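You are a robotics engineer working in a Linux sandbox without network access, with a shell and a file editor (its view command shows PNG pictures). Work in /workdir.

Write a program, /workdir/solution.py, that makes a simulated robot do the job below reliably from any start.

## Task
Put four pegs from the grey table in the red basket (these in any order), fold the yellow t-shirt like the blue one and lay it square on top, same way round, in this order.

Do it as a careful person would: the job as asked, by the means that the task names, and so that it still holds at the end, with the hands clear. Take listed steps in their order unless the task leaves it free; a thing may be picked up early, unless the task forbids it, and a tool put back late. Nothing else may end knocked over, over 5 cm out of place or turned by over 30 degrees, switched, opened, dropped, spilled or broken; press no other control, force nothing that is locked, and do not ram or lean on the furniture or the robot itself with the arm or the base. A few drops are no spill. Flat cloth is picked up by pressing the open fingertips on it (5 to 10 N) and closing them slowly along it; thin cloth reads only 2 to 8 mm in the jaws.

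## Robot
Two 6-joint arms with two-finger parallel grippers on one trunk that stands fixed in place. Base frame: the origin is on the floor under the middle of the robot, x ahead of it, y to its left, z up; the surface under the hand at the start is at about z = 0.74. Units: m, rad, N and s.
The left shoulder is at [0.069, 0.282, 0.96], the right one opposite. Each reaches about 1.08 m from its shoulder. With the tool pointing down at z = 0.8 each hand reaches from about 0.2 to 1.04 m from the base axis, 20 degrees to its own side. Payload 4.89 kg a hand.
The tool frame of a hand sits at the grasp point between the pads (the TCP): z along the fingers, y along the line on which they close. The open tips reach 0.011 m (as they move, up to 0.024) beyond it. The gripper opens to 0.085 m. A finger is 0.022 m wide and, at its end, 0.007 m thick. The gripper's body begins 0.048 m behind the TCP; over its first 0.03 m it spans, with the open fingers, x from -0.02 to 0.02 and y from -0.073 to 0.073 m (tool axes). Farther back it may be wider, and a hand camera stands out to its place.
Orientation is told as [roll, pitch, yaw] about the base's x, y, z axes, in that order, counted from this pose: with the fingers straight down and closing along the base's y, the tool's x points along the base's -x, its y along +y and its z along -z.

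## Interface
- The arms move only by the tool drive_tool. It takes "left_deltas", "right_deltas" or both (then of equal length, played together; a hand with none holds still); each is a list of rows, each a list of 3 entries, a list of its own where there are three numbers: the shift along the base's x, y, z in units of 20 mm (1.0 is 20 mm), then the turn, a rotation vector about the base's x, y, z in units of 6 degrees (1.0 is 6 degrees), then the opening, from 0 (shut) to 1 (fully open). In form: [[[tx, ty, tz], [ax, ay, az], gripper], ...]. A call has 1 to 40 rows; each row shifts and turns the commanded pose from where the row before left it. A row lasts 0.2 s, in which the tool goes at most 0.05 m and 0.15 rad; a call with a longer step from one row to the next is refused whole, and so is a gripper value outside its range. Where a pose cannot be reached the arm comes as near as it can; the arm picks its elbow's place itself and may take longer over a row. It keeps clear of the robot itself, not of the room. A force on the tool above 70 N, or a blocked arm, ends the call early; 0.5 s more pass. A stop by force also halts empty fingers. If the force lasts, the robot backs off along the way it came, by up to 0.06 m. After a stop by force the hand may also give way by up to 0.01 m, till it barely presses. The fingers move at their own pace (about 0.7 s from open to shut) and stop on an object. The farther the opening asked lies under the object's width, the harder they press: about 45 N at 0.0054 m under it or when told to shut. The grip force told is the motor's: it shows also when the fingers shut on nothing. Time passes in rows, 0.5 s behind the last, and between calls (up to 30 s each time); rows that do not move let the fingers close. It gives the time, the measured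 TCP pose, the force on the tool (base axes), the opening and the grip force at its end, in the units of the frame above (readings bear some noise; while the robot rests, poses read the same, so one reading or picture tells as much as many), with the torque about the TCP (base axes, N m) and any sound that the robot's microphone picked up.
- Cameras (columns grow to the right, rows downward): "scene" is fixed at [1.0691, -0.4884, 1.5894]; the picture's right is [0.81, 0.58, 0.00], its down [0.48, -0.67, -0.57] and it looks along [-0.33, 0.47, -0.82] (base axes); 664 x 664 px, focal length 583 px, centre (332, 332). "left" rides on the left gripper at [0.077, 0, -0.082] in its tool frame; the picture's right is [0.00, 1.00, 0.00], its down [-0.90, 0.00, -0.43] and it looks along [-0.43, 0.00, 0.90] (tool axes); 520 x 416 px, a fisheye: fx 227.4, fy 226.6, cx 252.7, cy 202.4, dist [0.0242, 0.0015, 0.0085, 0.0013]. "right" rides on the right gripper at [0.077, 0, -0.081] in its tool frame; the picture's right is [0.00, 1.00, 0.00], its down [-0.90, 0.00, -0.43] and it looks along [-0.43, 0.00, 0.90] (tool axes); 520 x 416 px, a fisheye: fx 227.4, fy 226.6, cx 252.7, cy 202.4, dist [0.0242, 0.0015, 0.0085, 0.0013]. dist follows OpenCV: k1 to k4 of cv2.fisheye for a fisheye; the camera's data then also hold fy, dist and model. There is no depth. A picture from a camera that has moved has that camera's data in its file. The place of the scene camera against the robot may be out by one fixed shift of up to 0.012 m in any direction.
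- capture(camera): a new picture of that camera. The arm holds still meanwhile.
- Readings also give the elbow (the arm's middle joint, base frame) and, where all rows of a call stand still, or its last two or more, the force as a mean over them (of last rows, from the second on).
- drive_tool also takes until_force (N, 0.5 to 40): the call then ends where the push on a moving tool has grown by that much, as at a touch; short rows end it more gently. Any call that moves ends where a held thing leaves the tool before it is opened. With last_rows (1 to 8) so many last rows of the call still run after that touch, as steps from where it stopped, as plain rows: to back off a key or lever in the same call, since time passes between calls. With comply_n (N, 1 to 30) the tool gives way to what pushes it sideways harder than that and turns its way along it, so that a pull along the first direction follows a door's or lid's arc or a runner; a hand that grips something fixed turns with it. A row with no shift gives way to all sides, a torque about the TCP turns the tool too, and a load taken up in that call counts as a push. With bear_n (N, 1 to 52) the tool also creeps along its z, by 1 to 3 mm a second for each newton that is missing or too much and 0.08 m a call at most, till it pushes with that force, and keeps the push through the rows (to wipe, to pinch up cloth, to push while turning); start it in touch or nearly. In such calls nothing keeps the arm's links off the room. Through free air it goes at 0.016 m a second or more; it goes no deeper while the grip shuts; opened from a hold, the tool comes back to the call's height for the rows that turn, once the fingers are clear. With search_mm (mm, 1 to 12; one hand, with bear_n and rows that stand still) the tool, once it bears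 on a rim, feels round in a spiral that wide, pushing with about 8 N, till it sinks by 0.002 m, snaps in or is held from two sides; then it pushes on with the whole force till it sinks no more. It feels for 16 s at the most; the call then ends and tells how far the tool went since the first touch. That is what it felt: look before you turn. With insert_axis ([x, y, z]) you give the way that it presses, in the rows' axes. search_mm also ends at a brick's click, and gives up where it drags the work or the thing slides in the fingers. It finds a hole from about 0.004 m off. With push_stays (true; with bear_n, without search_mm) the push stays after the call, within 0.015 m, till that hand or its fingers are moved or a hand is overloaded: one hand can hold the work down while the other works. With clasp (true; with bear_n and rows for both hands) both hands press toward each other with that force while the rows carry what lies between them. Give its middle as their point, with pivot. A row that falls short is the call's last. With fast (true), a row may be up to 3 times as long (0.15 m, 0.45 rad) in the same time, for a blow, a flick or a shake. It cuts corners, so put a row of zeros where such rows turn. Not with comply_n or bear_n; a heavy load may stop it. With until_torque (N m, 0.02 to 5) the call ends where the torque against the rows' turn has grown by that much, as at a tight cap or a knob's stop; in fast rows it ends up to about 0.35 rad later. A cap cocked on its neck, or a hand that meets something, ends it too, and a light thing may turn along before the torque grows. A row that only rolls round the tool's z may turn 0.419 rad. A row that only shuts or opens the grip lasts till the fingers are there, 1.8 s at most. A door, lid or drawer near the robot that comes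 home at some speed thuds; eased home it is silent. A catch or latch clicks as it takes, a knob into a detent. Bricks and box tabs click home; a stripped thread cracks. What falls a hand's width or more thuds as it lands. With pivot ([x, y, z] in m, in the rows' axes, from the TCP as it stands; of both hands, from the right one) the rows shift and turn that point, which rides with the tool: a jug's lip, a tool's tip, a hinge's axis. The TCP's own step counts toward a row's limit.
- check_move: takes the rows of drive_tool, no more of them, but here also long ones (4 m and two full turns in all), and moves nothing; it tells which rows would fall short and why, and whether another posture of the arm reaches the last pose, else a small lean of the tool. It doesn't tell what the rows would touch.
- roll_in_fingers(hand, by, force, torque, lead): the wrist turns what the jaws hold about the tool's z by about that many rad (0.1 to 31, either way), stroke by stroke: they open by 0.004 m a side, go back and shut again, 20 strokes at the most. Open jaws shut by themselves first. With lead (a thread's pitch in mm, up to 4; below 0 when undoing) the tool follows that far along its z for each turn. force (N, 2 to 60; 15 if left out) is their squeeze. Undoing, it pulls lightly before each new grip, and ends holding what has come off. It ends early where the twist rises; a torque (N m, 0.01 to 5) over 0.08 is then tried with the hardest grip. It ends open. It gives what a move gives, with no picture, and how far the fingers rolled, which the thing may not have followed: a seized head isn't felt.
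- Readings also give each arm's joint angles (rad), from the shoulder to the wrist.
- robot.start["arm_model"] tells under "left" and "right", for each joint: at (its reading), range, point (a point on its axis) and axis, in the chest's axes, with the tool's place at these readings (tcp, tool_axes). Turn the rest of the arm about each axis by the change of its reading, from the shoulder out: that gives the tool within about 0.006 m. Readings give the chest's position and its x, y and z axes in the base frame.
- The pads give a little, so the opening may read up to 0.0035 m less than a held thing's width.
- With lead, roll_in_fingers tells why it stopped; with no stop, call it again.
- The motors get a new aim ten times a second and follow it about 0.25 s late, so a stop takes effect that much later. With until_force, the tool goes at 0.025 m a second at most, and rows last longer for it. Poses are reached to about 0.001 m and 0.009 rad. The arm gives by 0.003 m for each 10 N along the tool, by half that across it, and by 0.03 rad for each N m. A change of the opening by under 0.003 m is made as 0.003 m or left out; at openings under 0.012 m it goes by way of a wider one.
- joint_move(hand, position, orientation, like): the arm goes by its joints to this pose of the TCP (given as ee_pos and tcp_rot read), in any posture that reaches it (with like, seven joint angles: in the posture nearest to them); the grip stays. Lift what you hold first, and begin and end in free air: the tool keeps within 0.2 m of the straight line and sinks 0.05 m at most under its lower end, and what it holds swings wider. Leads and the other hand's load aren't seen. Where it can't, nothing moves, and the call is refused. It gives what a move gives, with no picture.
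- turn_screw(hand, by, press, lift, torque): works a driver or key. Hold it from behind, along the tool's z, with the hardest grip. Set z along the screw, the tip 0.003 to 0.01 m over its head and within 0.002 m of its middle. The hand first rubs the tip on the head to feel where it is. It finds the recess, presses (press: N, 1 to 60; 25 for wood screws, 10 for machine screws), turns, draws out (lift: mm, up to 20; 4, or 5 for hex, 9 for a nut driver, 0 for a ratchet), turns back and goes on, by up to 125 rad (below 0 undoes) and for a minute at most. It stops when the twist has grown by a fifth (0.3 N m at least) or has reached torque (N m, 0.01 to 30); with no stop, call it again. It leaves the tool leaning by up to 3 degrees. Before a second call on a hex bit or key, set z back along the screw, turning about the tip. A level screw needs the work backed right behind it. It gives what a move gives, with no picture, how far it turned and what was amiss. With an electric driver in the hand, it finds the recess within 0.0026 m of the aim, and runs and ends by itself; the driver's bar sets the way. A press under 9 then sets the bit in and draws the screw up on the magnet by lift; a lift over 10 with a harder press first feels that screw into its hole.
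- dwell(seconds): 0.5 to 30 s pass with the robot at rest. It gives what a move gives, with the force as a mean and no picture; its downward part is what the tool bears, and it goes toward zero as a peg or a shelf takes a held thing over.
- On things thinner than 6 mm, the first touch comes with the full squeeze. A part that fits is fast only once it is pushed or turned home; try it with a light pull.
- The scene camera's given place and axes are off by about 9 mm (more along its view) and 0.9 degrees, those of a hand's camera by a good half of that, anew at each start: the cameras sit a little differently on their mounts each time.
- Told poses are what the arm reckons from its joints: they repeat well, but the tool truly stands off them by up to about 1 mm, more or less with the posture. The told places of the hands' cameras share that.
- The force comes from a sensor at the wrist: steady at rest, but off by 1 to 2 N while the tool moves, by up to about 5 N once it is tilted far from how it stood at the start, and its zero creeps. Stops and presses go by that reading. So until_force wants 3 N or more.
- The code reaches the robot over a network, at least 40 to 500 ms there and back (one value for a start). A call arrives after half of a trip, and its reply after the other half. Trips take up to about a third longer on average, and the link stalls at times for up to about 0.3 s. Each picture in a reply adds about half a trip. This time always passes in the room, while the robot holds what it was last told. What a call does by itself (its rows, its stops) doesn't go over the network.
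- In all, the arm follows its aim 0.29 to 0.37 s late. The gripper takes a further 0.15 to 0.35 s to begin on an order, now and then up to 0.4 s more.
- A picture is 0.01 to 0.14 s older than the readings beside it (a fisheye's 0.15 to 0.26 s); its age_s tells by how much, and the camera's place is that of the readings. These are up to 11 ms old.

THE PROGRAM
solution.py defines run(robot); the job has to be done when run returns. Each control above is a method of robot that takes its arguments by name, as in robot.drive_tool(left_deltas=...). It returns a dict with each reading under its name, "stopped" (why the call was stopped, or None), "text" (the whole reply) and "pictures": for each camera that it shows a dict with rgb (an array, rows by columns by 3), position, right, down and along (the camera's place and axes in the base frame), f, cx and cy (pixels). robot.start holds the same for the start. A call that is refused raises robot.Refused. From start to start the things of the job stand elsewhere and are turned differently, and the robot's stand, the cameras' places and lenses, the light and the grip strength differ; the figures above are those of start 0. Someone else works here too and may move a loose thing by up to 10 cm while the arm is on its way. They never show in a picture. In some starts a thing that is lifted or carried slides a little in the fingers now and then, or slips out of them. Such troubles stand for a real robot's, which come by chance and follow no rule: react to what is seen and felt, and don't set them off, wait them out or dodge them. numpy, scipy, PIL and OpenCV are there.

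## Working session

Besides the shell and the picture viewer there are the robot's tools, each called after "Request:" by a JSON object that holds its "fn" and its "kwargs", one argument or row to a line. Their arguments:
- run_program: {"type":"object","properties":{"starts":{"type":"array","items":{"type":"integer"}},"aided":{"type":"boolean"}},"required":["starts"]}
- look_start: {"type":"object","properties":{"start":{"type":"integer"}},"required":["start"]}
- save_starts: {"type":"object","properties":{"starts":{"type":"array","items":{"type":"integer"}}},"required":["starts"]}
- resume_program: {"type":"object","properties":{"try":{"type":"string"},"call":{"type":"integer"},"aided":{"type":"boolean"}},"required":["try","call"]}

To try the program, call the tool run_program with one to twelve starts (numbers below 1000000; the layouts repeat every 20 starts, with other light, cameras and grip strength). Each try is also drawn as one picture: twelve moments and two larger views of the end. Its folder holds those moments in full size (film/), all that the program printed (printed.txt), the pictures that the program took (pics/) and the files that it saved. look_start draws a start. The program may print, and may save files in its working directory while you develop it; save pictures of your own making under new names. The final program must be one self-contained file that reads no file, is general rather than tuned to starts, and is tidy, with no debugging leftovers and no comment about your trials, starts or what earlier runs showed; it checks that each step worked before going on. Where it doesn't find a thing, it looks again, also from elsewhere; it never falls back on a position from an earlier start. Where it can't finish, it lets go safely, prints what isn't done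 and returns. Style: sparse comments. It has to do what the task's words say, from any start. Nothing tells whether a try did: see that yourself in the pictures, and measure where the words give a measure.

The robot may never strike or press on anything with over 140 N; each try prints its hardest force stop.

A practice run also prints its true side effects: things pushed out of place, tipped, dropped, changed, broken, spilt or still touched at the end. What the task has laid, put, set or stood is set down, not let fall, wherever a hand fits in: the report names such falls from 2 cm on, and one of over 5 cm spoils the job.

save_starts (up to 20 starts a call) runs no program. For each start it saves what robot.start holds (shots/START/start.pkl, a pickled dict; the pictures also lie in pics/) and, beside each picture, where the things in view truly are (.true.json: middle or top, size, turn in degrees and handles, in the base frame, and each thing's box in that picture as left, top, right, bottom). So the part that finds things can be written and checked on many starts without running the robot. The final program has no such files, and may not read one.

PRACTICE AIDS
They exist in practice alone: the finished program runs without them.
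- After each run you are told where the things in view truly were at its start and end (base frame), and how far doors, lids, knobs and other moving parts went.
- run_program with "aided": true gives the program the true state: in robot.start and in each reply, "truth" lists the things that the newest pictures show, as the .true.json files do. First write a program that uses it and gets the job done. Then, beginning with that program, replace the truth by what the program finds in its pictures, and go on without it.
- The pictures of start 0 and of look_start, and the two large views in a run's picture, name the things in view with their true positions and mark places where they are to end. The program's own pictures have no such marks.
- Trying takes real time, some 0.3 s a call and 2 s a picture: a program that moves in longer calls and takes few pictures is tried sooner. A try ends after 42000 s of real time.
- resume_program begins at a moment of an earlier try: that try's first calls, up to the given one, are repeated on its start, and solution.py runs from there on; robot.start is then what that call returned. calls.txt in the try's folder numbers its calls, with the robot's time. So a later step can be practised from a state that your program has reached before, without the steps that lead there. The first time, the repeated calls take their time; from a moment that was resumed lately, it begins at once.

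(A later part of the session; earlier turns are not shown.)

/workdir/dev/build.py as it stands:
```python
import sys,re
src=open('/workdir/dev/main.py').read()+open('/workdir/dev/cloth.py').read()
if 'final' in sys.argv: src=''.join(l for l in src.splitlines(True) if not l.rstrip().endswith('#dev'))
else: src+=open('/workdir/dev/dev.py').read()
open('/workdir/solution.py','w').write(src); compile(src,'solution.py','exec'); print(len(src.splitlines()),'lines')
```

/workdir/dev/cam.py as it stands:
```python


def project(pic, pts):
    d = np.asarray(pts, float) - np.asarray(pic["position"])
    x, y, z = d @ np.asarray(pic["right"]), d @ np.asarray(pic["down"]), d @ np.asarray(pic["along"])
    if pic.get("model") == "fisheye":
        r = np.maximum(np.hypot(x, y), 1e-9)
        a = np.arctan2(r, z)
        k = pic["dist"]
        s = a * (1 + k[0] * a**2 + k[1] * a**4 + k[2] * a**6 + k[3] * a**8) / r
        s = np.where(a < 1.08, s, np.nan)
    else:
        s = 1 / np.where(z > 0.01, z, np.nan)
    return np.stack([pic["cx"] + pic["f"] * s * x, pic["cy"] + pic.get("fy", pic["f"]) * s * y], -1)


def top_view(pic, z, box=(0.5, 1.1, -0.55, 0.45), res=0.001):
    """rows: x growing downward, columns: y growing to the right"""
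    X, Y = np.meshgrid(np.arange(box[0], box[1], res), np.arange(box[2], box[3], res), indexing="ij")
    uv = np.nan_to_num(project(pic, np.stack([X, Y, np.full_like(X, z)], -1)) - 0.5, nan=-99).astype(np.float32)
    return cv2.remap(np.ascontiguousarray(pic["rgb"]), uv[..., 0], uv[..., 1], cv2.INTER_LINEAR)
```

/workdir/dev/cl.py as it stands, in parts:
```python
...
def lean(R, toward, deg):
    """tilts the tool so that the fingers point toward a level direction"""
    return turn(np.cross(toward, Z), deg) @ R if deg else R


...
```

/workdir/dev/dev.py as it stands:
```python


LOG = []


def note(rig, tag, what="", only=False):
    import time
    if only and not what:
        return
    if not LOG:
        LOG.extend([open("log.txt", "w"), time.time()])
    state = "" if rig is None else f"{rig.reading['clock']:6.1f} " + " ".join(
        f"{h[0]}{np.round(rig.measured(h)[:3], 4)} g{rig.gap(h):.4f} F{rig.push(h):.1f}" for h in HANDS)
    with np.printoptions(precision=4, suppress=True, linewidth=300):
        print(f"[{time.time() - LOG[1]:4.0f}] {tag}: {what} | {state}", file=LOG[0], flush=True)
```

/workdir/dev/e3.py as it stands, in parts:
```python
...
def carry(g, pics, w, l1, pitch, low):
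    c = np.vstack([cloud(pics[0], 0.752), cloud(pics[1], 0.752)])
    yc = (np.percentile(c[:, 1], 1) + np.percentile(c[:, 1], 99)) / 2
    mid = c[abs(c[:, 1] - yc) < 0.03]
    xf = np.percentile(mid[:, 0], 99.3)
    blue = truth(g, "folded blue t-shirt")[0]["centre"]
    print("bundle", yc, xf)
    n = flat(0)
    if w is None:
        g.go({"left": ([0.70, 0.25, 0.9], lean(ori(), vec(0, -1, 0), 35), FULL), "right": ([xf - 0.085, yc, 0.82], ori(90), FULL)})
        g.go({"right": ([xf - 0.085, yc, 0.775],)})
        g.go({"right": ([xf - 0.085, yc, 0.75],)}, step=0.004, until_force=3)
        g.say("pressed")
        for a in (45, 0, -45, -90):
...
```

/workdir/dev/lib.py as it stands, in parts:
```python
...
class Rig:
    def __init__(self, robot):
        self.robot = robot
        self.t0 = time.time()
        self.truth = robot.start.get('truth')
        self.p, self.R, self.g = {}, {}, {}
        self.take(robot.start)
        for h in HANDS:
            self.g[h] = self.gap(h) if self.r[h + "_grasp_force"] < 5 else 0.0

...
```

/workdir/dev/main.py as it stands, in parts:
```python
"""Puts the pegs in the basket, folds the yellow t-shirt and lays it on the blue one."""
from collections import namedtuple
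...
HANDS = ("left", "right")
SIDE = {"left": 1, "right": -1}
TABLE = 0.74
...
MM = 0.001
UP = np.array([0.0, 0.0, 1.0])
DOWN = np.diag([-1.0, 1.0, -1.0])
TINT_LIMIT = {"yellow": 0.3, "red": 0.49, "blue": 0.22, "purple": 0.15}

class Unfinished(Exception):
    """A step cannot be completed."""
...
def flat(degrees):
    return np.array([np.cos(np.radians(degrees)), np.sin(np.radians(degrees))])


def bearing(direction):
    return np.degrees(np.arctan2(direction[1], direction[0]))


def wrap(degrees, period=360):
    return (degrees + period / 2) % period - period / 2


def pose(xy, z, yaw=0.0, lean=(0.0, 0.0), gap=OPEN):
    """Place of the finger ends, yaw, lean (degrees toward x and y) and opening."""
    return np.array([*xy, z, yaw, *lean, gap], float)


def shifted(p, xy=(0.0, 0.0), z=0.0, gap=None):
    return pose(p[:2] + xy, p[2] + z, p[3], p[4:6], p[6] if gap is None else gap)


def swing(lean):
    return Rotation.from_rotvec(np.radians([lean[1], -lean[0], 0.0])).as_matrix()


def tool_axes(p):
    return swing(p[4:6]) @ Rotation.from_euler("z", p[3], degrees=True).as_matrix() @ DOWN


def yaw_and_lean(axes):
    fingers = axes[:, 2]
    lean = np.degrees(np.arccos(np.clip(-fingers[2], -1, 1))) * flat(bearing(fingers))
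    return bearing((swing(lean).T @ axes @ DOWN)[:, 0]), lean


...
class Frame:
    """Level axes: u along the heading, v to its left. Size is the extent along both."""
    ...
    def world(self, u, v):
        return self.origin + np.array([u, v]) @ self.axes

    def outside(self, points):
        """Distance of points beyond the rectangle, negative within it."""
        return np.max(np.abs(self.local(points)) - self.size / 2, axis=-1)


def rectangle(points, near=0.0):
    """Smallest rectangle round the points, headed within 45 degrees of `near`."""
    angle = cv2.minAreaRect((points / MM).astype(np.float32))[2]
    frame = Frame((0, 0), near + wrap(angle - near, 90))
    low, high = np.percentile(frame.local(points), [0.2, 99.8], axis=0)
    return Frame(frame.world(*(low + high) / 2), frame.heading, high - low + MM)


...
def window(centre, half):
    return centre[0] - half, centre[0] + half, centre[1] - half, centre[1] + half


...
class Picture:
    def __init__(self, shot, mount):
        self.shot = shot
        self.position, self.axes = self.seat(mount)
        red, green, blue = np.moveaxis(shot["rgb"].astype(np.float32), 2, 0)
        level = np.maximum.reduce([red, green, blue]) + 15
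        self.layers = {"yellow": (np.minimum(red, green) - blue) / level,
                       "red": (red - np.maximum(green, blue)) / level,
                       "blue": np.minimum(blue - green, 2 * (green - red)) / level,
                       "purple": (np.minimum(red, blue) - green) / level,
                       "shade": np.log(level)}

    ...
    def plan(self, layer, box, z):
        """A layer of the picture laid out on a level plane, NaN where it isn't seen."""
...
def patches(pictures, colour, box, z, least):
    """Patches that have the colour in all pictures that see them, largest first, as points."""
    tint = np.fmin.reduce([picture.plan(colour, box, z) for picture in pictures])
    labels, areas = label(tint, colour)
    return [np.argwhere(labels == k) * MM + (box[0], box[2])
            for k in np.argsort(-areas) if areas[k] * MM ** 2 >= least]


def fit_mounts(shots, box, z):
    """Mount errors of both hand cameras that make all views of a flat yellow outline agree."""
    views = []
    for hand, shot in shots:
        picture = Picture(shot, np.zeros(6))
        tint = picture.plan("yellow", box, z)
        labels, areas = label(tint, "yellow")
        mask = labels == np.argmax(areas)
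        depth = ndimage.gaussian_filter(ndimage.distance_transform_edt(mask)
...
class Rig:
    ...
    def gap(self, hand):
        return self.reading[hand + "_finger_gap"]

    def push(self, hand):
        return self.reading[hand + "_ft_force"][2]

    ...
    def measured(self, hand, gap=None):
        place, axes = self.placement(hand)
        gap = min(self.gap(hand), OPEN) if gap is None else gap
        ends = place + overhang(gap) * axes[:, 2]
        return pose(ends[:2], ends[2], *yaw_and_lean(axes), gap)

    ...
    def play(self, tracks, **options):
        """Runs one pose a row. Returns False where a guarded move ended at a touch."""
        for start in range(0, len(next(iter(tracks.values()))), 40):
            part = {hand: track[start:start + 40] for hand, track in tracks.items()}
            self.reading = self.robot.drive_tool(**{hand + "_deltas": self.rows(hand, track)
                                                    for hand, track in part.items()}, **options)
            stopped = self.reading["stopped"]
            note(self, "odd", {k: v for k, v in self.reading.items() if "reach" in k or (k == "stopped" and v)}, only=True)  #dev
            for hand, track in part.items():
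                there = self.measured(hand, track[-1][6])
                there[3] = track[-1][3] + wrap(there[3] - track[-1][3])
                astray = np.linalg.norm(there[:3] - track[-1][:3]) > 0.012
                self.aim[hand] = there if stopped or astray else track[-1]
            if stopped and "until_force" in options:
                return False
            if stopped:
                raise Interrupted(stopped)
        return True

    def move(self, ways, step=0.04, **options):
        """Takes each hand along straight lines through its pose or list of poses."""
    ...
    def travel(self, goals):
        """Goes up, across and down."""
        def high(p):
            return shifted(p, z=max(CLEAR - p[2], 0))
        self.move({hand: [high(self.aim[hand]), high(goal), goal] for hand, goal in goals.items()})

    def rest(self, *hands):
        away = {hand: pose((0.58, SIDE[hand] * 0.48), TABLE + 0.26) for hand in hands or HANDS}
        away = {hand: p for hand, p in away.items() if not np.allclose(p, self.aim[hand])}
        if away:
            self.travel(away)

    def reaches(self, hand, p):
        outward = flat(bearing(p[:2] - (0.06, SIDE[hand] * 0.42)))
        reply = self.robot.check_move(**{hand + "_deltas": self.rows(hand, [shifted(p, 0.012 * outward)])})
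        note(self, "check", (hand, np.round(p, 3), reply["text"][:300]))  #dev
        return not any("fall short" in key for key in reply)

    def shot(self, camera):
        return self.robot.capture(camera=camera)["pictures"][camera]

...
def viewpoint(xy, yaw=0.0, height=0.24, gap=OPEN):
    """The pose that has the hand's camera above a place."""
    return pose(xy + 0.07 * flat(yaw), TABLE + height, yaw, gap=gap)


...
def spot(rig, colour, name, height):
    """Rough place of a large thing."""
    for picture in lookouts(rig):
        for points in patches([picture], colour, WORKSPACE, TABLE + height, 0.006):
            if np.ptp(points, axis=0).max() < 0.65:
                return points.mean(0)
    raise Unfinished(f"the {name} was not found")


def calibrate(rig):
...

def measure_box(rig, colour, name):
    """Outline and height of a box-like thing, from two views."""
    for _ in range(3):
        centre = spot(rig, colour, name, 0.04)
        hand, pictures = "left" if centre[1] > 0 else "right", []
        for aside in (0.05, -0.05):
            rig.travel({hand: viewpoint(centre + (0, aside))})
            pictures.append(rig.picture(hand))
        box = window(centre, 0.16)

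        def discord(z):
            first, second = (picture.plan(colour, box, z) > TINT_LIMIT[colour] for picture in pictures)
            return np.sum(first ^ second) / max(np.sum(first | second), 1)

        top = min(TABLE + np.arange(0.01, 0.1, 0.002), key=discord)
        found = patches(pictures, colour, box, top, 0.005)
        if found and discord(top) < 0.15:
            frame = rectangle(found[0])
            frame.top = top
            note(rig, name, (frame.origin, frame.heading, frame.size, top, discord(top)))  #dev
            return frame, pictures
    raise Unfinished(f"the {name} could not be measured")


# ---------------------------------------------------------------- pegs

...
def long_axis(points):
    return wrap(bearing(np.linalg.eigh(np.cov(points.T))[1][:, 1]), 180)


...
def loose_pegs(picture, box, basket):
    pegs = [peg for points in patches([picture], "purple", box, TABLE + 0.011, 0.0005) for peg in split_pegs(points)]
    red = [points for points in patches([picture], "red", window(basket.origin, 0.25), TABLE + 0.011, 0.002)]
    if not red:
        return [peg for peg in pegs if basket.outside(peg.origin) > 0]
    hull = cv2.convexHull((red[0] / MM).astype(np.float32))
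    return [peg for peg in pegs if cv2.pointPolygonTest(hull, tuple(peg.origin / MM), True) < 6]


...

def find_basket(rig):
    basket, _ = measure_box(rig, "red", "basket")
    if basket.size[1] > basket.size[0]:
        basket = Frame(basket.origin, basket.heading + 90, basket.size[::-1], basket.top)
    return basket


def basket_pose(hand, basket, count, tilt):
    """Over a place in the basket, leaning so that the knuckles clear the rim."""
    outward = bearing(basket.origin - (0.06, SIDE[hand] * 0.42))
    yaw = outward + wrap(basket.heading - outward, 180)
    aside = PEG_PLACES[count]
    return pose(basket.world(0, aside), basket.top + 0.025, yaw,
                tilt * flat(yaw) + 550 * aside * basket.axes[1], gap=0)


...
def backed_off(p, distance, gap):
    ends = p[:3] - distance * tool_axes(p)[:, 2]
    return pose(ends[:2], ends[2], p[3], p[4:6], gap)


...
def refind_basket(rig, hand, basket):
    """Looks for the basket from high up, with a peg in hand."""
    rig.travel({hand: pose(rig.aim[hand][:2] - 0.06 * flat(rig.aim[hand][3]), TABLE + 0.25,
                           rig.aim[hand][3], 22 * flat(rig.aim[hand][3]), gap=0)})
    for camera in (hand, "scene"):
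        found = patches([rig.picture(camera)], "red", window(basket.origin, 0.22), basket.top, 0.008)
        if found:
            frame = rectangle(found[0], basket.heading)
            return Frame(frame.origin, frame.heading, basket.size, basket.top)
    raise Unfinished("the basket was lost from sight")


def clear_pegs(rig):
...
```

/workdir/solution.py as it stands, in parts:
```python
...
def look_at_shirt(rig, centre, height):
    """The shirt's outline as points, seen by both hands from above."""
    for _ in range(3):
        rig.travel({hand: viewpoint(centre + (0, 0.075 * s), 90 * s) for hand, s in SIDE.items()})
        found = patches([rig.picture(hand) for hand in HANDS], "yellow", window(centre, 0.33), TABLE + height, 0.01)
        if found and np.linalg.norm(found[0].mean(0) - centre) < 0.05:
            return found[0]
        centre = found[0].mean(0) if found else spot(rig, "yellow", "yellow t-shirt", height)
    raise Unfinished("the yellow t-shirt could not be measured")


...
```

View /workdir/pics/a.png

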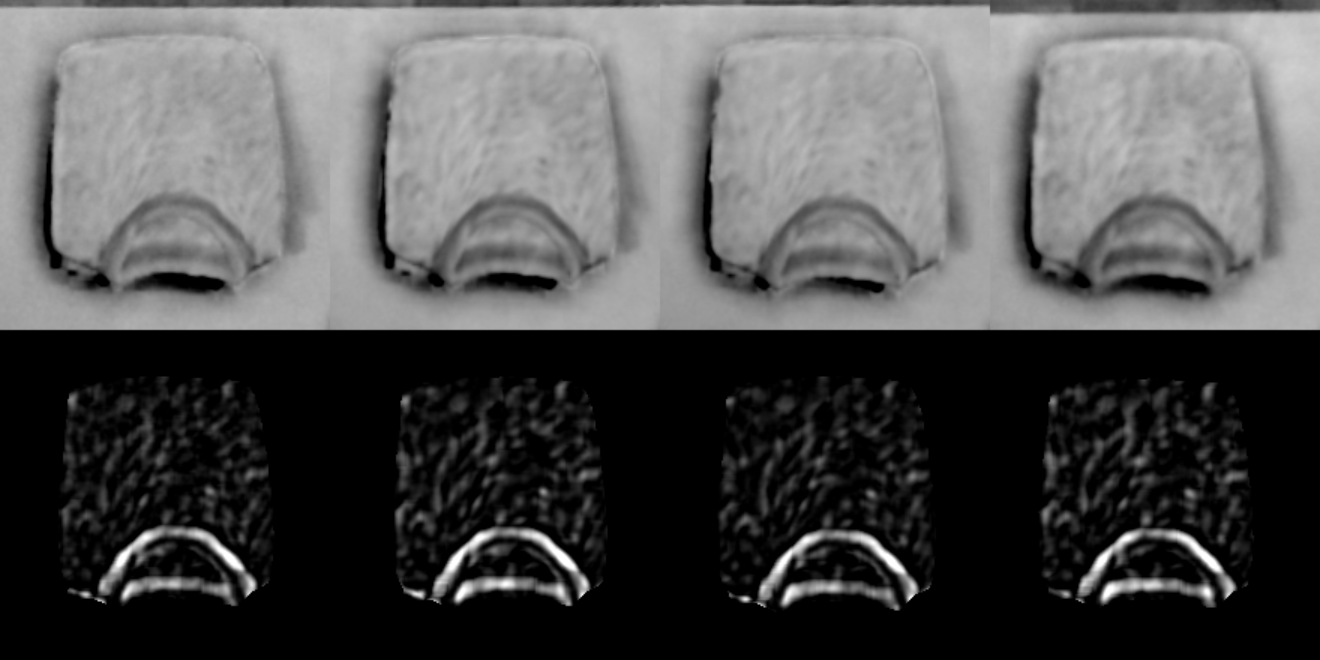

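```bash
cd /workdir; python3 - <<'E'
s=open('dev/main.py').read()
s=s.replace('''TINT_LIMIT = {"yellow": 0.3, "red": 0.49, "blue": 0.22, "purple": 0.15}''','''TINT_LIMIT = {"yellow": 0.3, "red": 0.28, "deep red": 0.28, "blue": 0.22, "purple": 0.15}''')
s=s.replace('''        self.layers = {"yellow": (np.minimum(red, green) - blue) / level,
                       "red": (red - np.maximum(green, blue)) / level,
''','''        self.layers = {"yellow": (np.minimum(red, green) - blue) / level,
                       "red": (red - np.maximum(green, blue)) / level,
                       "deep red": (red - 1.8 * np.maximum(green, blue)) / level,
''')
s=s.replace('''def fit_mounts(''','''def nearest_patch(pictures, colour, centre, half, z):
    found = patches(pictures, colour, window(centre, half), z, 0.005)
    return min(found, key=lambda points: np.linalg.norm(points.mean(0) - centre), default=None)


def fit_mounts(''')
s=s.replace('''TABLE + height, 0.006):
            if np.ptp(points, axis=0).max() < 0.65:
                return points.mean(0)''','''TABLE + height, 0.003):
            if 0.08 < np.ptp(points, axis=0).max() < 0.65:
                return (points.min(0) + points.max(0)) / 2''')
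a=s.index('def measure_box'); b=s.index('# ---------------------------------------------------------------- pegs')
s=s[:a]+'''def measure_block(rig, colour, centre):
    """Outline, its height and a picture of a raised thing from two views, or None where they disagree."""
    hand, pictures = "left" if centre[1] > 0 else "right", []
    for aside in (0.05, -0.05):
        rig.travel({hand: viewpoint(centre + (0, aside))})
        pictures.append(rig.picture(hand))
    base, z = (pictures[1].position - pictures[0].position)[:2], TABLE + 0.04
    for _ in range(3):
        outlines = [nearest_patch([picture], colour, centre, 0.17, z) for picture in pictures]
        if any(points is None for points in outlines):
            return None
        first, second = (rectangle(points) for points in outlines)
        parallax = (first.origin - second.origin) @ base / (base @ base)
        z += np.clip((pictures[0].position[2] - z) * parallax / (1 + parallax), -0.03, 0.03)
    note(rig, colour, (first.origin, second.origin, first.heading, first.size, second.size, z))  #dev
    if np.linalg.norm(first.origin - second.origin) < 0.005 and TABLE < z < TABLE + 0.09 and first.size.max() < 0.3:
        return np.vstack(outlines), z, pictures[0]
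    return None


'''+s[b:]
a=s.index('def find_basket'); b=s.index('def basket_pose')
s=s[:a]+'''def find_basket(rig):
    for _ in range(3):
        block = measure_block(rig, "red", spot(rig, "deep red", "basket", 0.04))
        if block:
            basket = rectangle(block[0], long_axis(block[0]))
            return Frame(basket.origin, basket.heading, basket.size, block[1])
    raise Unfinished("the basket could not be measured")


'''+s[b:]
a=s.index('    red = [points for'); b=s.index('    return [peg for peg in pegs if cv2')
s=s[:a]+'''    red = patches([picture], "deep red", window(basket.origin, 0.25), TABLE + 0.011, 0.002)
    if not red:
        return [peg for peg in pegs if basket.outside(peg.origin) > 0]
    hull = cv2.convexHull((red[0] / MM).astype(np.float32))
'''+s[b:]
s=s.replace('''        found = patches([rig.picture(camera)], "red", window(basket.origin, 0.22), basket.top, 0.008)
        if found:
            frame = rectangle(found[0], basket.heading)
            return Frame(frame.origin, frame.heading, basket.size, basket.top)''','''        points = nearest_patch([rig.picture(camera)], "red", basket.origin, 0.22, basket.top)
        frame = None if points is None else rectangle(points, basket.heading)
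        if frame and np.abs(frame.size - basket.size).max() < 0.04:
            return Frame(frame.origin, frame.heading, basket.size, basket.top)''')
s=s.replace('''        note(self, "check", (hand, np.round(p, 3), reply["text"][:300]))  #dev\n''','')
s=s.replace('''if "reach" in k or (k == "stopped" and v)}''','''if "reach" in k or (k == "stopped" and v and "as was asked" not in v)}''')
open('dev/main.py','w').write(s)
E
cat > dev/cloth.py <<'E'

# ---------------------------------------------------------------- cloth

# Where the outer finger comes down, the bearing from the cloth out to it, and the hand's yaw and lean.
Grip = namedtuple("Grip", "outer outward yaw lean")

# Released cloth unrolls past the fingers, so each flap is let go this far short of its mirror image.
HEM_SHORT, SLEEVE_SHORT, COLLAR_SHORT = 0.001, 0.038, 0.018
SLEEVE_DROP, COLLAR_DROP, COLLAR_PITCH = 0.034, 0.03, 35
CARRY_SPAN, CARRY_SHORT, DRAPE = 0.06, 0.0, 0


def mirror_frame(points, headings):
    """The frame about whose u axis the outline is most nearly symmetric."""
    centre, tree = points.mean(0), cKDTree(points)

    def lopsidedness(heading):
        frame = Frame(centre, heading)
        return tree.query(centre + (frame.local(points[::41]) * (1, -1)) @ frame.axes)[0].mean()

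    rough = min(headings, key=lopsidedness)
    return Frame(centre, minimize_scalar(lopsidedness, bounds=(rough - 4, rough + 4), method="bounded").x)


def extreme(local, axis, sign, at, width=0.004):
    """How far the outline goes along one axis where the other coordinate is `at`."""
    offset = np.abs(local[:, 1 - axis] - at)
    return np.percentile(sign * local[offset < offset.min() + width, axis], 99.8)


def collar_place(picture, points, z):
    """The middle of the darkest seams within an outline."""
    low, high = points.min(0) - 0.01, points.max(0) + 0.01
    shade = ndimage.gaussian_filter(np.nan_to_num(picture.plan("shade", (low[0], high[0], low[1], high[1]), z)), 1)
    inside = np.zeros(shade.shape, bool)
    inside[tuple(np.round((points - low) / MM).astype(int).T)] = True
    inside = ndimage.binary_erosion(inside, iterations=8)
    seams = (ndimage.grey_closing(shade, size=(11, 11)) - shade) * inside
    return np.median(np.argwhere(seams > np.percentile(seams[inside], 96)), axis=0) * MM + low


def find_pile(rig):
    """The blue t-shirt's frame, headed toward its collar."""
    for _ in range(3):
        block = measure_block(rig, "blue", spot(rig, "blue", "blue t-shirt", 0.03))
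        if block:
            points, z, picture = block
            collar = bearing(collar_place(picture, points, z) - points.mean(0))
            frame = mirror_frame(points, [rectangle(points, collar).heading])
            low, high = np.percentile(frame.local(points), [0.02, 99.98], axis=0)
            note(rig, "pile", (frame.world(*(low + high) / 2), frame.heading, high - low, z, collar))  #dev
            return Frame(frame.world(*(low + high) / 2), frame.heading, high - low, z + 0.009)
    raise Unfinished("the pile could not be measured")


def look_at_shirt(rig, centre, height):
    """The shirt's outline as points, seen by both hands from above."""
    for _ in range(3):
        rig.travel({hand: viewpoint(centre + (0, 0.075 * s), 90 * s) for hand, s in SIDE.items()})
        found = patches([rig.picture(hand) for hand in HANDS], "yellow", window(centre, 0.33), TABLE + height, 0.01)
        if found and np.linalg.norm(found[0].mean(0) - centre) < 0.06:
            return found[0]
        centre = found[0].mean(0) if found else spot(rig, "yellow", "yellow t-shirt", height)
    raise Unfinished("the yellow t-shirt could not be measured")


def pinch(rig, grips, span, thickness, tuck=(5, 5), lift=0.004):
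    """Presses open fingers on the cloth and shuts them, the inner one standing still.

    The hand leans outward by `tuck` (open, shut) to keep the outer finger on the table.
    Returns whether every hand holds cloth.
    """
    level = {hand: TABLE + thickness for hand in grips}

    def at(hand, gap, up=0.0):
        grip, out = grips[hand], flat(grips[hand].outward)
        p = pose(grip.outer - span * out, level[hand] + up, grip.yaw,
                 grip.lean - np.interp(gap, (0, span), tuck[::-1]) * out, gap)
        axes = tool_axes(p)
        p[:3] += axes[:, 1] * np.sign(axes[:2, 1] @ out) * max(gap, 0.004) / 2 + UP * 0.011 * abs(axes[2, 0])
        return p

    if not all(rig.reaches(hand, at(hand, span), margin=0) for hand in grips):
        raise Unfinished("the t-shirt is out of reach")
    rig.travel({hand: at(hand, span, 0.05) for hand in grips})
    idle = {hand: rig.push(hand) for hand in grips}
    rig.play({hand: [at(hand, span, up) for up in (0.03, 0.014, 0.006, 0.002, 0, 0)] for hand in grips})
    for _ in range(6):
        missing = {hand: 7 - (rig.push(hand) - idle[hand]) for hand in grips}
        note(rig, "press", {hand: round(level[hand] - TABLE, 4) for hand in grips})  #dev
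        if all(abs(force) < 2.5 for force in missing.values()):
            break
        for hand in grips:
            level[hand] -= np.clip(missing[hand] * 0.0003, -0.004, 0.004)
        rig.play({hand: [at(hand, span)] for hand in grips})
    gaps = np.linspace(span, 0, int(span / 0.005) + 1)[1:]
    rig.play({hand: [*(at(hand, gap) for gap in gaps), at(hand, 0), at(hand, 0, 0.002), at(hand, 0, lift)]
              for hand in grips})
    note(rig, "pinched", {hand: rig.reading[hand + "_grasp_force"] for hand in grips})  #dev
    return all(rig.gap(hand) > 0.0012 for hand in grips)


def turn_over(rig, ends, rows, rise):
    """Carries the pinched cloth along an arch to the end poses."""
    phase = np.linspace(0, np.pi, rows + 1)[1:]
    tracks = {}
    for hand, end in ends.items():
        start = rig.aim[hand]
        track = np.linspace(start, end, rows + 1)[1:]
        track[:, :3] = start[:3] + np.outer((1 - np.cos(phase)) / 2, (end - start)[:3])
        track[:, 2] += rise * np.linalg.norm((end - start)[:2]) / 2 * np.sin(phase)
        tracks[hand] = list(track)
    rig.play(tracks)
    note(rig, "turned")  #dev


def release(rig, hands, onward, gap):
    """Opens and draws the fingers off the edge of the cloth."""
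    path = ((0.5, 0), (1, 0), (1.5, 0), (2, 0), (8, 2), (18, 8), (24, 25), (26, 50), (26, 80))
    rig.play({hand: [shifted(rig.aim[hand], ahead * MM * onward, up * MM, gap) for ahead, up in path]
              for hand in hands})


def fold_over(rig, grips, span, thickness, landing, onward, rows, rise):
    """Pinches, turns the flap over to the poses that `landing` gives for the pinched places, and lets go."""
    try:
        if pinch(rig, grips, span, thickness):
            turn_over(rig, {hand: landing(hand, rig.measured(hand)[:2]) for hand in grips}, rows, rise)
        else:
            onward = 0 * onward
    except Interrupted:
        rig.move({hand: shifted(rig.aim[hand], z=TABLE + 0.03 - rig.aim[hand][2]) for hand in grips})
    release(rig, grips, onward, 0.75 * span)


def fold_side(rig, shirt, points, side, half):
    """Folds in whatever lies beyond the line `half` from the middle. Returns the new outline."""
    cuff_hand, hem_hand = HANDS if side > 0 else HANDS[::-1]
    heading, out = shirt.heading, side * shirt.axes[1]

    def landing(hand, held):
        u, v = shirt.local(held)
        if hand == hem_hand:
            return pose(shirt.world(u, side * (2 * half + HEM_SHORT) - v), TABLE + 0.016, heading, 45 * out, 0)
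        yaw = heading - 15 * side
        return pose(shirt.world(u, side * (2 * half + SLEEVE_SHORT) - v), TABLE + SLEEVE_DROP, yaw, 12 * flat(yaw), 0)

    for attempt in range(4):
        local = shirt.local(points)
        hem, neck = np.percentile(local[:, 0], [0.3, 99.9])
        upper = local[local[:, 0] > (hem + neck) / 2]
        widest = upper[np.argmax(side * upper[:, 1])]
        note(rig, "side", (side, shirt.origin, heading, hem, neck, [round(extreme(local, 1, side, u), 3) for u in hem + np.array([0.02, 0.08, 0.14, 0.2, 0.25, 0.3])], widest))  #dev
        grips = {}
        if extreme(local, 1, side, hem + 0.02) > half + 0.025:
            outer = shirt.world(hem + 0.019, side * (extreme(local, 1, side, hem + 0.019) + MM))
            grips[hem_hand] = Grip(outer, heading + 90 * side, heading, 5 * flat(heading))
        if side * widest[1] > half + 0.025:
            outer = shirt.world(widest[0] - 0.02, side * (extreme(local, 1, side, widest[0] - 0.02, 0.002) + MM))
            grips[cuff_hand] = Grip(outer, heading + 105 * side, heading + 15 * side, np.zeros(2))
        if not grips:
            return points
        if attempt < 3:
            rig.travel({hand: pose(points.mean(0) + (0, 0.17 * s), TABLE + 0.2) if hand in grips
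                        else pose(points.mean(0) + (-0.1, 0.35 * s), TABLE + 0.24) for hand, s in SIDE.items()})
            fold_over(rig, grips, 0.032, 0.001, landing, -out, 11, 0.9)
            rig.move({hand: pose(points.mean(0) + (-0.03, 0.17 * s), TABLE + 0.18) for hand, s in SIDE.items()})
            points = look_at_shirt(rig, points.mean(0), 0.005)
    raise Unfinished("a side of the t-shirt would not stay folded")


def follow_edge(shirt, before, after, side):
    """The shirt's frame after it has slid, judged by the side that still lies open."""
    places = shirt.local(before)[:, 0].min() + np.linspace(0.03, 0.15, 7)
    slid = [side * (extreme(shirt.local(after), 1, side, u) - extreme(shirt.local(before), 1, side, u)) for u in places]
    slope, shift = np.polyfit(places, slid, 1)
    return Frame(shirt.world(0, shift), shirt.heading + np.degrees(slope))


def spine(points, heading):
    """The frame along the middle of the folded strip."""
    frame = Frame(points.mean(0), heading)
    local = frame.local(points)
    hem, neck = (frame.world(u, (extreme(local, 1, 1, u, 0.02) - extreme(local, 1, -1, u, 0.02)) / 2)
                 for u in (local[:, 0].min() + 0.04, local[:, 0].max() - 0.06))
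    return Frame((hem + neck) / 2, bearing(neck - hem))


def fold_in_half(rig, points, heading):
    """Brings the shoulders down to the hem. Returns the bundle's outline and the strip's heading."""
    strip = spine(points, heading)
    heading, length = strip.heading, np.ptp(strip.local(points)[:, 0])

    def landing(hand, held):
        u, v = strip.local(held)
        axes = swing(COLLAR_PITCH * strip.axes[0]) @ tool_axes(rig.aim[hand])
        return pose(strip.world(hem + neck - u + COLLAR_SHORT, v), TABLE + COLLAR_DROP, *yaw_and_lean(axes), 0)

    for attempt in range(4):
        local = strip.local(points)
        hem, neck = np.percentile(local[:, 0], [0.3, 99.95])
        note(rig, "half", (strip.origin, heading, strip.origin[0] + hem, strip.origin[0] + neck, [(round(extreme(local, 1, 1, u), 3), round(extreme(local, 1, -1, u), 3)) for u in np.linspace(hem + 0.02, neck - 0.04, 5)]))  #dev
        if neck - hem < 0.6 * length:
            return points, heading
        if attempt < 3:
            grips = {}
            for hand, s in SIDE.items():
                v = s * (extreme(local, 1, s, neck - 0.05, 0.015) - 0.012)
                outer = strip.world(extreme(local, 0, 1, v) + 0.006, v)
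                grips[hand] = Grip(outer, heading + 30 * s, heading - 60 * s, 27 * flat(heading - 60 * s))
            rig.travel({hand: pose(points.mean(0) + (0, 0.15 * s), TABLE + 0.2, -20 * s) for hand, s in SIDE.items()})
            fold_over(rig, grips, 0.034, 0.002, landing, -strip.axes[0], 16, 0.8)
            centre = strip.world(hem + length / 4, 0)
            rig.move({hand: pose(centre + (0, 0.16 * s), TABLE + 0.2, -20 * s) for hand, s in SIDE.items()})
            points = look_at_shirt(rig, centre, 0.012)
    raise Unfinished("the t-shirt would not stay folded in half")


def carry_to_pile(rig, hand, points, heading, pile):
    """Lifts the bundle by its fold, turns it and drapes it over the pile, collar first."""
    bundle = rectangle(points, heading)
    heading, ahead = bundle.heading, bundle.axes[0]
    fold = extreme(bundle.local(points), 0, 1, 0, 0.03)
    note(rig, "bundle", (bundle.origin, heading, bundle.size, fold))  #dev
    yaw = heading - 90 * SIDE[hand]
    grip = Grip(bundle.world(fold + 0.005, 0), heading, yaw, np.zeros(2))
    if not pinch(rig, {hand: grip}, CARRY_SPAN, 0.0065, tuck=(7, 22), lift=0.012):
        release(rig, [hand], 0 * ahead, 0.04)
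        return False
    held = rig.measured(hand)[:2]
    rig.move({hand: [pose(held - back * ahead, TABLE + up, yaw, gap=0)
                     for back, up in ((0.02, 0.1), (0.06, 0.17), (0.06, 0.225))]}, step=0.03)
    note(rig, "hanging")  #dev
    yaw = wrap(yaw + pile.heading - heading + 180)
    end, edge = -bundle.local(held)[0] + CARRY_SHORT, pile.size[0] / 2
    path = ((edge + 0.04, 0.185, 0), (edge + 0.035, 0.11, 0), (edge - 0.03, 0.105, 12), (edge - 0.08, 0.07, 30),
            (end + 0.012, 0.04, 40), (end, 0.015, 40))
    if DRAPE: path = ((edge + 0.045, 0.185, 0), (edge + 0.04, 0.13, 0), (edge - 0.02, 0.13, 12), (end + 0.042, 0.08, 32), (end + 0.007, 0.04, 40), (end, 0.015, 40))  #dev
    rig.move({hand: [pose(pile.world(u, 0), pile.top + up, yaw, lean * pile.axes[0], 0) for u, up, lean in path]},
             step=0.025)
    note(rig, "laid")  #dev
    rig.shot("scene")  #dev
    release(rig, [hand], -pile.axes[0], 0.04)
    return True


def misfit_on_pile(rig, hand, pile):
    """How far the t-shirt's edges lie outside the pile's: fold, right, collar, left."""
    rig.travel({hand: viewpoint(pile.origin, height=0.28)})
    points = nearest_patch([rig.picture(hand)], "yellow", pile.origin, 0.25, pile.top + 0.012)
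    low, high = np.percentile(pile.local(points), [0.1, 99.9], axis=0)
    frame = rectangle(points, pile.heading)
    note(rig, "RESULT", (np.r_[-low, high] - np.tile(pile.size / 2, 2), high - low, frame.heading - pile.heading, len(points) * MM ** 2 / frame.size.prod()))  #dev
    return np.r_[-low, high] - np.tile(pile.size / 2, 2)


def fold_shirt(rig, pile):
    """Returns the folded bundle's outline and the heading from its collar to its fold."""
    spread = look_at_shirt(rig, spot(rig, "yellow", "yellow t-shirt", 0), 0.003)
    shirt = mirror_frame(spread, range(-90, 90, 6))
    local = shirt.local(spread)
    if local[np.argmax(np.abs(local[:, 1])), 0] < 0:
        shirt = Frame(shirt.origin, shirt.heading + 180)
    half = pile.size[1] / 2 - 0.002
    half = 0.078  #dev
    points = fold_side(rig, shirt, spread, 1, half)
    shirt = follow_edge(shirt, spread, points, -1)
    points = fold_side(rig, shirt, points, -1, half)
    return fold_in_half(rig, points, shirt.heading)


def run(robot):
    vary(globals())  #dev
    rig = Rig(robot)
    calibrate(rig)
    clear_pegs(rig)
    points, heading = fold_shirt(rig, find_pile(rig))
    pile = find_pile(rig)
    hand = "left" if pile.origin[1] > 0 else "right"
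    carry_to_pile(rig, hand, points, heading, pile)
    misfit_on_pile(rig, hand, pile)
    rig.travel({"left": pose((0.72, -0.08), 0.88, 0, (0, -55)), "right": pose((0.6, -0.6), 1.0)})  #dev
    rig.shot("left")  #dev
    rig.rest()
E
cat >> dev/dev.py <<'E'


def vary(names):
    import os
    start = os.getcwd().split("start")[-1]
    if start.isdigit():
        names.update(VARIANTS.get(int(start), {}))
        note(None, "variant", VARIANTS.get(int(start), {}))


E
echo 'VARIANTS = {}' > dev/variants.py
sed -i "s#else: src+=open('/workdir/dev/dev.py').read()#else: src+=open('/workdir/dev/dev.py').read()+open('/workdir/dev/variants.py').read()#" dev/build.py
python3 - <<'E'
s=open('/workdir/dev/main.py').read()
s=s.replace("def reaches(self, hand, p):","def reaches(self, hand, p, margin=0.012):").replace("shifted(p, 0.012 * outward)","shifted(p, margin * outward)")
open('/workdir/dev/main.py','w').write(s)
s=open('/workdir/dev/dev.py').read()
s=s.replace('''        print(f"[{time.time() - LOG[1]:4.0f}] {tag}: {what} | {state}", file=LOG[0], flush=True)''','''        import re
        text = re.sub(r"np\\.\\w+|array", "", f"[{time.time() - LOG[1]:4.0f}] {tag}: {what} | {state}")
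        text = re.sub(r"\\((-?[\\d.e-]+)\\)", r"\\1", re.sub(r"(\\.\\d{4})\\d+", r"\\1", text))
        print(re.sub(" +", " ", text), file=LOG[0], flush=True)''')
open('/workdir/dev/dev.py','w').write(s)
E
python3 dev/build.py; python3 dev/sim.py 0 | grep -v peg; sed -n '/blue/,$p' /tmp/log.txt | cut -c1-220
```

```text
876 lines
{'left': array([ 0.0004, -0.0004,  0.0019,  0.0005, -0.0027,  0.0018]), 'right': array([ 0.0039,  0.0028, -0.0021, -0.0063, -0.0031,  0.0002]), 'scene': array([-0.014 , -0.0013, -0.0075, -0.0073, -0.0054, -0.0032])}
  cloth [(array([0.876, 0.128, 0.741]), array([ 0.876, -0.034,  0.774])), (array([0.646, 0.056, 0.742]), array([ 0.646, -0.   ,  0.756]))]
  cloth [(array([ 0.645, -0.158,  0.742]), array([ 0.645, -0.101,  0.756])), (array([ 0.877, -0.228,  0.741]), array([ 0.876, -0.064,  0.774]))]
!! call 114 t=227.4 n=10 reach L0.814 R0.787 clear 0.098 ('fing', 'fing') low 0.096 ('right', 'cam') at [0.965 0.009 0.796] [ 0.965 -0.106  0.796]
  cloth [(array([0.952, 0.002, 0.747]), array([0.668, 0.   , 0.77 ])), (array([ 0.951, -0.098,  0.747]), array([ 0.669, -0.1  ,  0.77 ]))]
  cloth [(array([ 0.745, -0.05 ,  0.746]), array([ 0.679, -0.37 ,  0.796]))]
clock 291.4 calls 140
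[ 2] blue: (([ 0.7162, -0.37 ]), ([ 0.716, -0.37 ]), 1.1017, ([0.1798, 0.1646]), ([0.1798, 0.1648]), 0.7718) | 167.4 l[0.58 0.48 1. ] g0.0850 F0.0 r[ 0.7955 -0.4015 0.98 ] g0.0850 F0.0
[ 2] pile: (([ 0.716, -0.37 ]), 0.0009, ([0.181, 0.167]), 0.7718, -3.2663) | 167.4 l[0.58 0.48 1. ] g0.0850 F0.0 r[ 0.7955 -0.4015 0.98 ] g0.0850 F0.0
[ 3] side: (1, ([ 0.8038, -0.0501]), -0.0004, -0.1772, 0.1707, [0.136, 0.137, 0.136, 0.182, 0.21, 0.156], ([0.0847, 0.2156])) | 174.0 l[0.8115 0.1135 0.98 ] g0.0850 F0.0 r[ 0.8115 -0.1765 0.98 ] g0.0850 F0.0
[ 3] press: {'right': 0.001, 'left': 0.001} | 183.3 l[0.8727 0.141 0.7396] g0.0320 F6.0 r[0.6456 0.0704 0.7406] g0.0320 F6.0
[ 3] pinched: {'right': 0.0, 'left': 0.0} | 185.8 l[0.8763 0.1275 0.7448] g0.0040 F6.0 r[0.6455 0.0565 0.7458] g0.0040 F6.0
[ 3] turned: | 188.7 l[ 0.8763 -0.0338 0.774 ] g0.0040 F0.0 r[6.455e-01 2.000e-04 7.560e-01] g0.0040 F0.0
[ 3] side: (1, ([ 0.8038, -0.0501]), -0.0004, -0.1779, 0.1720, [0.079, 0.078, 0.078, 0.078, 0.078, 0.078], ([0.161, 0.079])) | 197.0 l[0.8038 0.0949 0.98 ] g0.0850 F0.0 r[ 0.8038 -0.1951 0.98 ] g0.0850 F0.0
[ 3] side: (-1, ([ 0.8038, -0.0498]), 0.5111, -0.1783, 0.1724, [0.136, 0.136, 0.136, 0.184, 0.213, 0.158], ([ 0.0841, -0.2171])) | 197.0 l[0.8038 0.0949 0.98 ] g0.0850 F0.0 r[ 0.8038 -0.1951 0.98 ] g0.0850 F0.0
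[ 3] press: {'left': 0.001, 'right': 0.001} | 206.1 l[ 0.6456 -0.1721 0.7406] g0.0320 F6.0 r[ 0.8737 -0.2416 0.7396] g0.0320 F6.0
[ 3] pinched: {'left': 0.0, 'right': 0.0} | 208.6 l[ 0.6454 -0.1581 0.7458] g0.0040 F6.0 r[ 0.8772 -0.2281 0.7448] g0.0040 F6.0
[ 3] turned: | 211.5 l[ 0.6449 -0.1014 0.756 ] g0.0040 F0.0 r[ 0.8757 -0.0643 0.774 ] g0.0040 F0.0
[ 3] side: (-1, ([ 0.8038, -0.0498]), 0.5111, -0.1803, 0.1749, [0.078, 0.078, 0.078, 0.078, 0.077, 0.078], ([ 0.0447, -0.0791])) | 219.8 l[0.8022 0.0565 0.98 ] g0.0850 F0.0 r[ 0.8022 -0.2335 0.98 ] g0.0850 F0.0
[ 3] half: (([ 0.7912, -0.0491]), 0.2259, 0.6232, 0.9794, [(0.078, 0.079), (0.078, 0.08), (0.078, 0.078), (0.078, 0.079), (0.078, 0.078)]) | 219.8 l[0.8022 0.0565 0.98 ] g0.0850 F0.0 r[ 0.8022 -0.2335 0.98 ] g0.0850 F0.0
[ 3] press: {'left': 0.002, 'right': 0.002} | 229.3 l[0.9646 0.0088 0.7456] g0.0340 F6.0 r[ 0.9646 -0.1055 0.7456] g0.0340 F6.0
[ 3] pinched: {'left': 0.0, 'right': 0.0} | 231.8 l[0.9516 0.0016 0.7508] g0.0040 F0.0 r[ 0.9515 -0.0984 0.7508] g0.0040 F0.0
[ 4] turned: | 235.7 l[6.687e-01 4.000e-04 7.700e-01] g0.0040 F0.0 r[ 0.6696 -0.0995 0.77 ] g0.0040 F0.0
[ 4] half: (([ 0.7912, -0.0491]), 0.2259, 0.6188, 0.7983, [(0.078, 0.081), (0.078, 0.079), (0.078, 0.08), (0.078, 0.08), (0.077, 0.08)]) | 245.4 l[0.7131 0.0956 0.98 ] g0.0850 F0.0 r[ 0.7131 -0.1944 0.98 ] g0.0850 F0.0
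[ 4] blue: (([ 0.7162, -0.37 ]), ([ 0.716, -0.37 ]), 1.1017, ([0.1798, 0.1646]), ([0.1798, 0.1648]), 0.7718) | 254.7 l[0.58 0.48 1. ] g0.0850 F0.0 r[ 0.7955 -0.4015 0.98 ] g0.0850 F0.0
[ 4] pile: (([ 0.716, -0.37 ]), 0.0009, ([0.181, 0.167]), 0.7718, -3.2663) | 254.7 l[0.58 0.48 1. ] g0.0850 F0.0 r[ 0.7955 -0.4015 0.98 ] g0.0850 F0.0
[ 4] bundle: (([ 0.7081, -0.0504]), 0.0, ([0.181, 0.159]), 0.0900) | 254.7 l[0.58 0.48 1. ] g0.0850 F0.0 r[ 0.7955 -0.4015 0.98 ] g0.0850 F0.0
[ 4] press: {'right': 0.0065} | 260.8 l[0.58 0.48 1. ] g0.0850 F0.0 r[ 0.7728 -0.0504 0.7428] g0.0600 F6.0
[ 4] pinched: {'right': 0.0} | 264.5 l[0.58 0.48 1. ] g0.0850 F0.0 r[ 0.7449 -0.0504 0.7578] g0.0040 F0.0
[ 4] hanging: | 267.0 l[0.58 0.48 1. ] g0.0850 F0.0 r[ 0.6849 -0.0504 0.965 ] g0.0040 F0.0
[ 4] laid: | 275.7 l[0.58 0.48 1. ] g0.0850 F0.0 r[ 0.6791 -0.37 0.7958] g0.0040 F0.0
[ 4] RESULT: (([-0.0005, -0.0045, 0.0005, -0.0035]), ([0.181, 0.159]), -0.0009, 0.9727) | 282.6 l[0.58 0.48 1. ] g0.0850 F0.0 r[ 0.786 -0.37 1.02 ] g0.0850 F0.0
```

```bash
cd /workdir; python3 - <<'E'
s=open('dev/cloth.py').read()
s=s.replace('''    rig.travel({hand: at(hand, span, 0.05) for hand in grips})
    idle = {hand: rig.push(hand) for hand in grips}
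    rig.play({hand: [at(hand, span, up) for up in (0.03, 0.014, 0.006, 0.002, 0, 0)] for hand in grips})''','''    rig.travel({hand: backed_off(at(hand, span, 0.02), 0.04, span) for hand in grips})
    idle = {hand: rig.push(hand) for hand in grips}
    rig.play({hand: [at(hand, span, up) for up in (0.028, 0.014, 0.006, 0.002, 0, 0)] for hand in grips})''')
open('dev/cloth.py','w').write(s)
open('dev/variants.py','w').write('''VARIANTS = {
 20: dict(),
 21: dict(CARRY_SPAN=0.045),
 22: dict(DRAPE=1),
 23: dict(HEM_SHORT=-0.006, COLLAR_SHORT=0.010),
 24: dict(HEM_SHORT=-0.006, SLEEVE_SHORT=0.030, CARRY_SPAN=0.045, DRAPE=1),
 25: dict(SLEEVE_SHORT=0.030, COLLAR_SHORT=0.010, COLLAR_PITCH=45),
 26: dict(SLEEVE_DROP=0.048, CARRY_SPAN=0.05),
 27: dict(SLEEVE_DROP=0.048, SLEEVE_SHORT=0.046, COLLAR_DROP=0.04, COLLAR_SHORT=0.024),
 38: dict(SLEEVE_DROP=0.022, SLEEVE_SHORT=0.030, CARRY_SPAN=0.035),
 29: dict(HEM_SHORT=-0.003, COLLAR_DROP=0.024, COLLAR_SHORT=0.010, CARRY_SPAN=0.05),
}
''')
E
python3 dev/build.py; for s in 0 13; do python3 dev/sim.py $s | grep -v -e peg -e cloth -e array; done
```

```text
887 lines
clock 291.4 calls 140
Traceback (most recent call last):
  File "/workdir/dev/sim.py", line 102, in <module>
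    os.chdir('/tmp'); ns={}; exec(compile(open('/workdir/solution.py').read(),'solution.py','exec'),ns); m=Sim(int(sys.argv[1])); ns['run'](m); print('clock',m.r['clock'],'calls',m.n)
                                                                                                                                  ~~~~~~~~~^^^
  File "solution.py", line 839, in run
    clear_pegs(rig)
    ~~~~~~~~~~^^^^^
  File "solution.py", line 562, in clear_pegs
    raise Unfinished("not all pegs are in the basket")
Unfinished: not all pegs are in the basket
```

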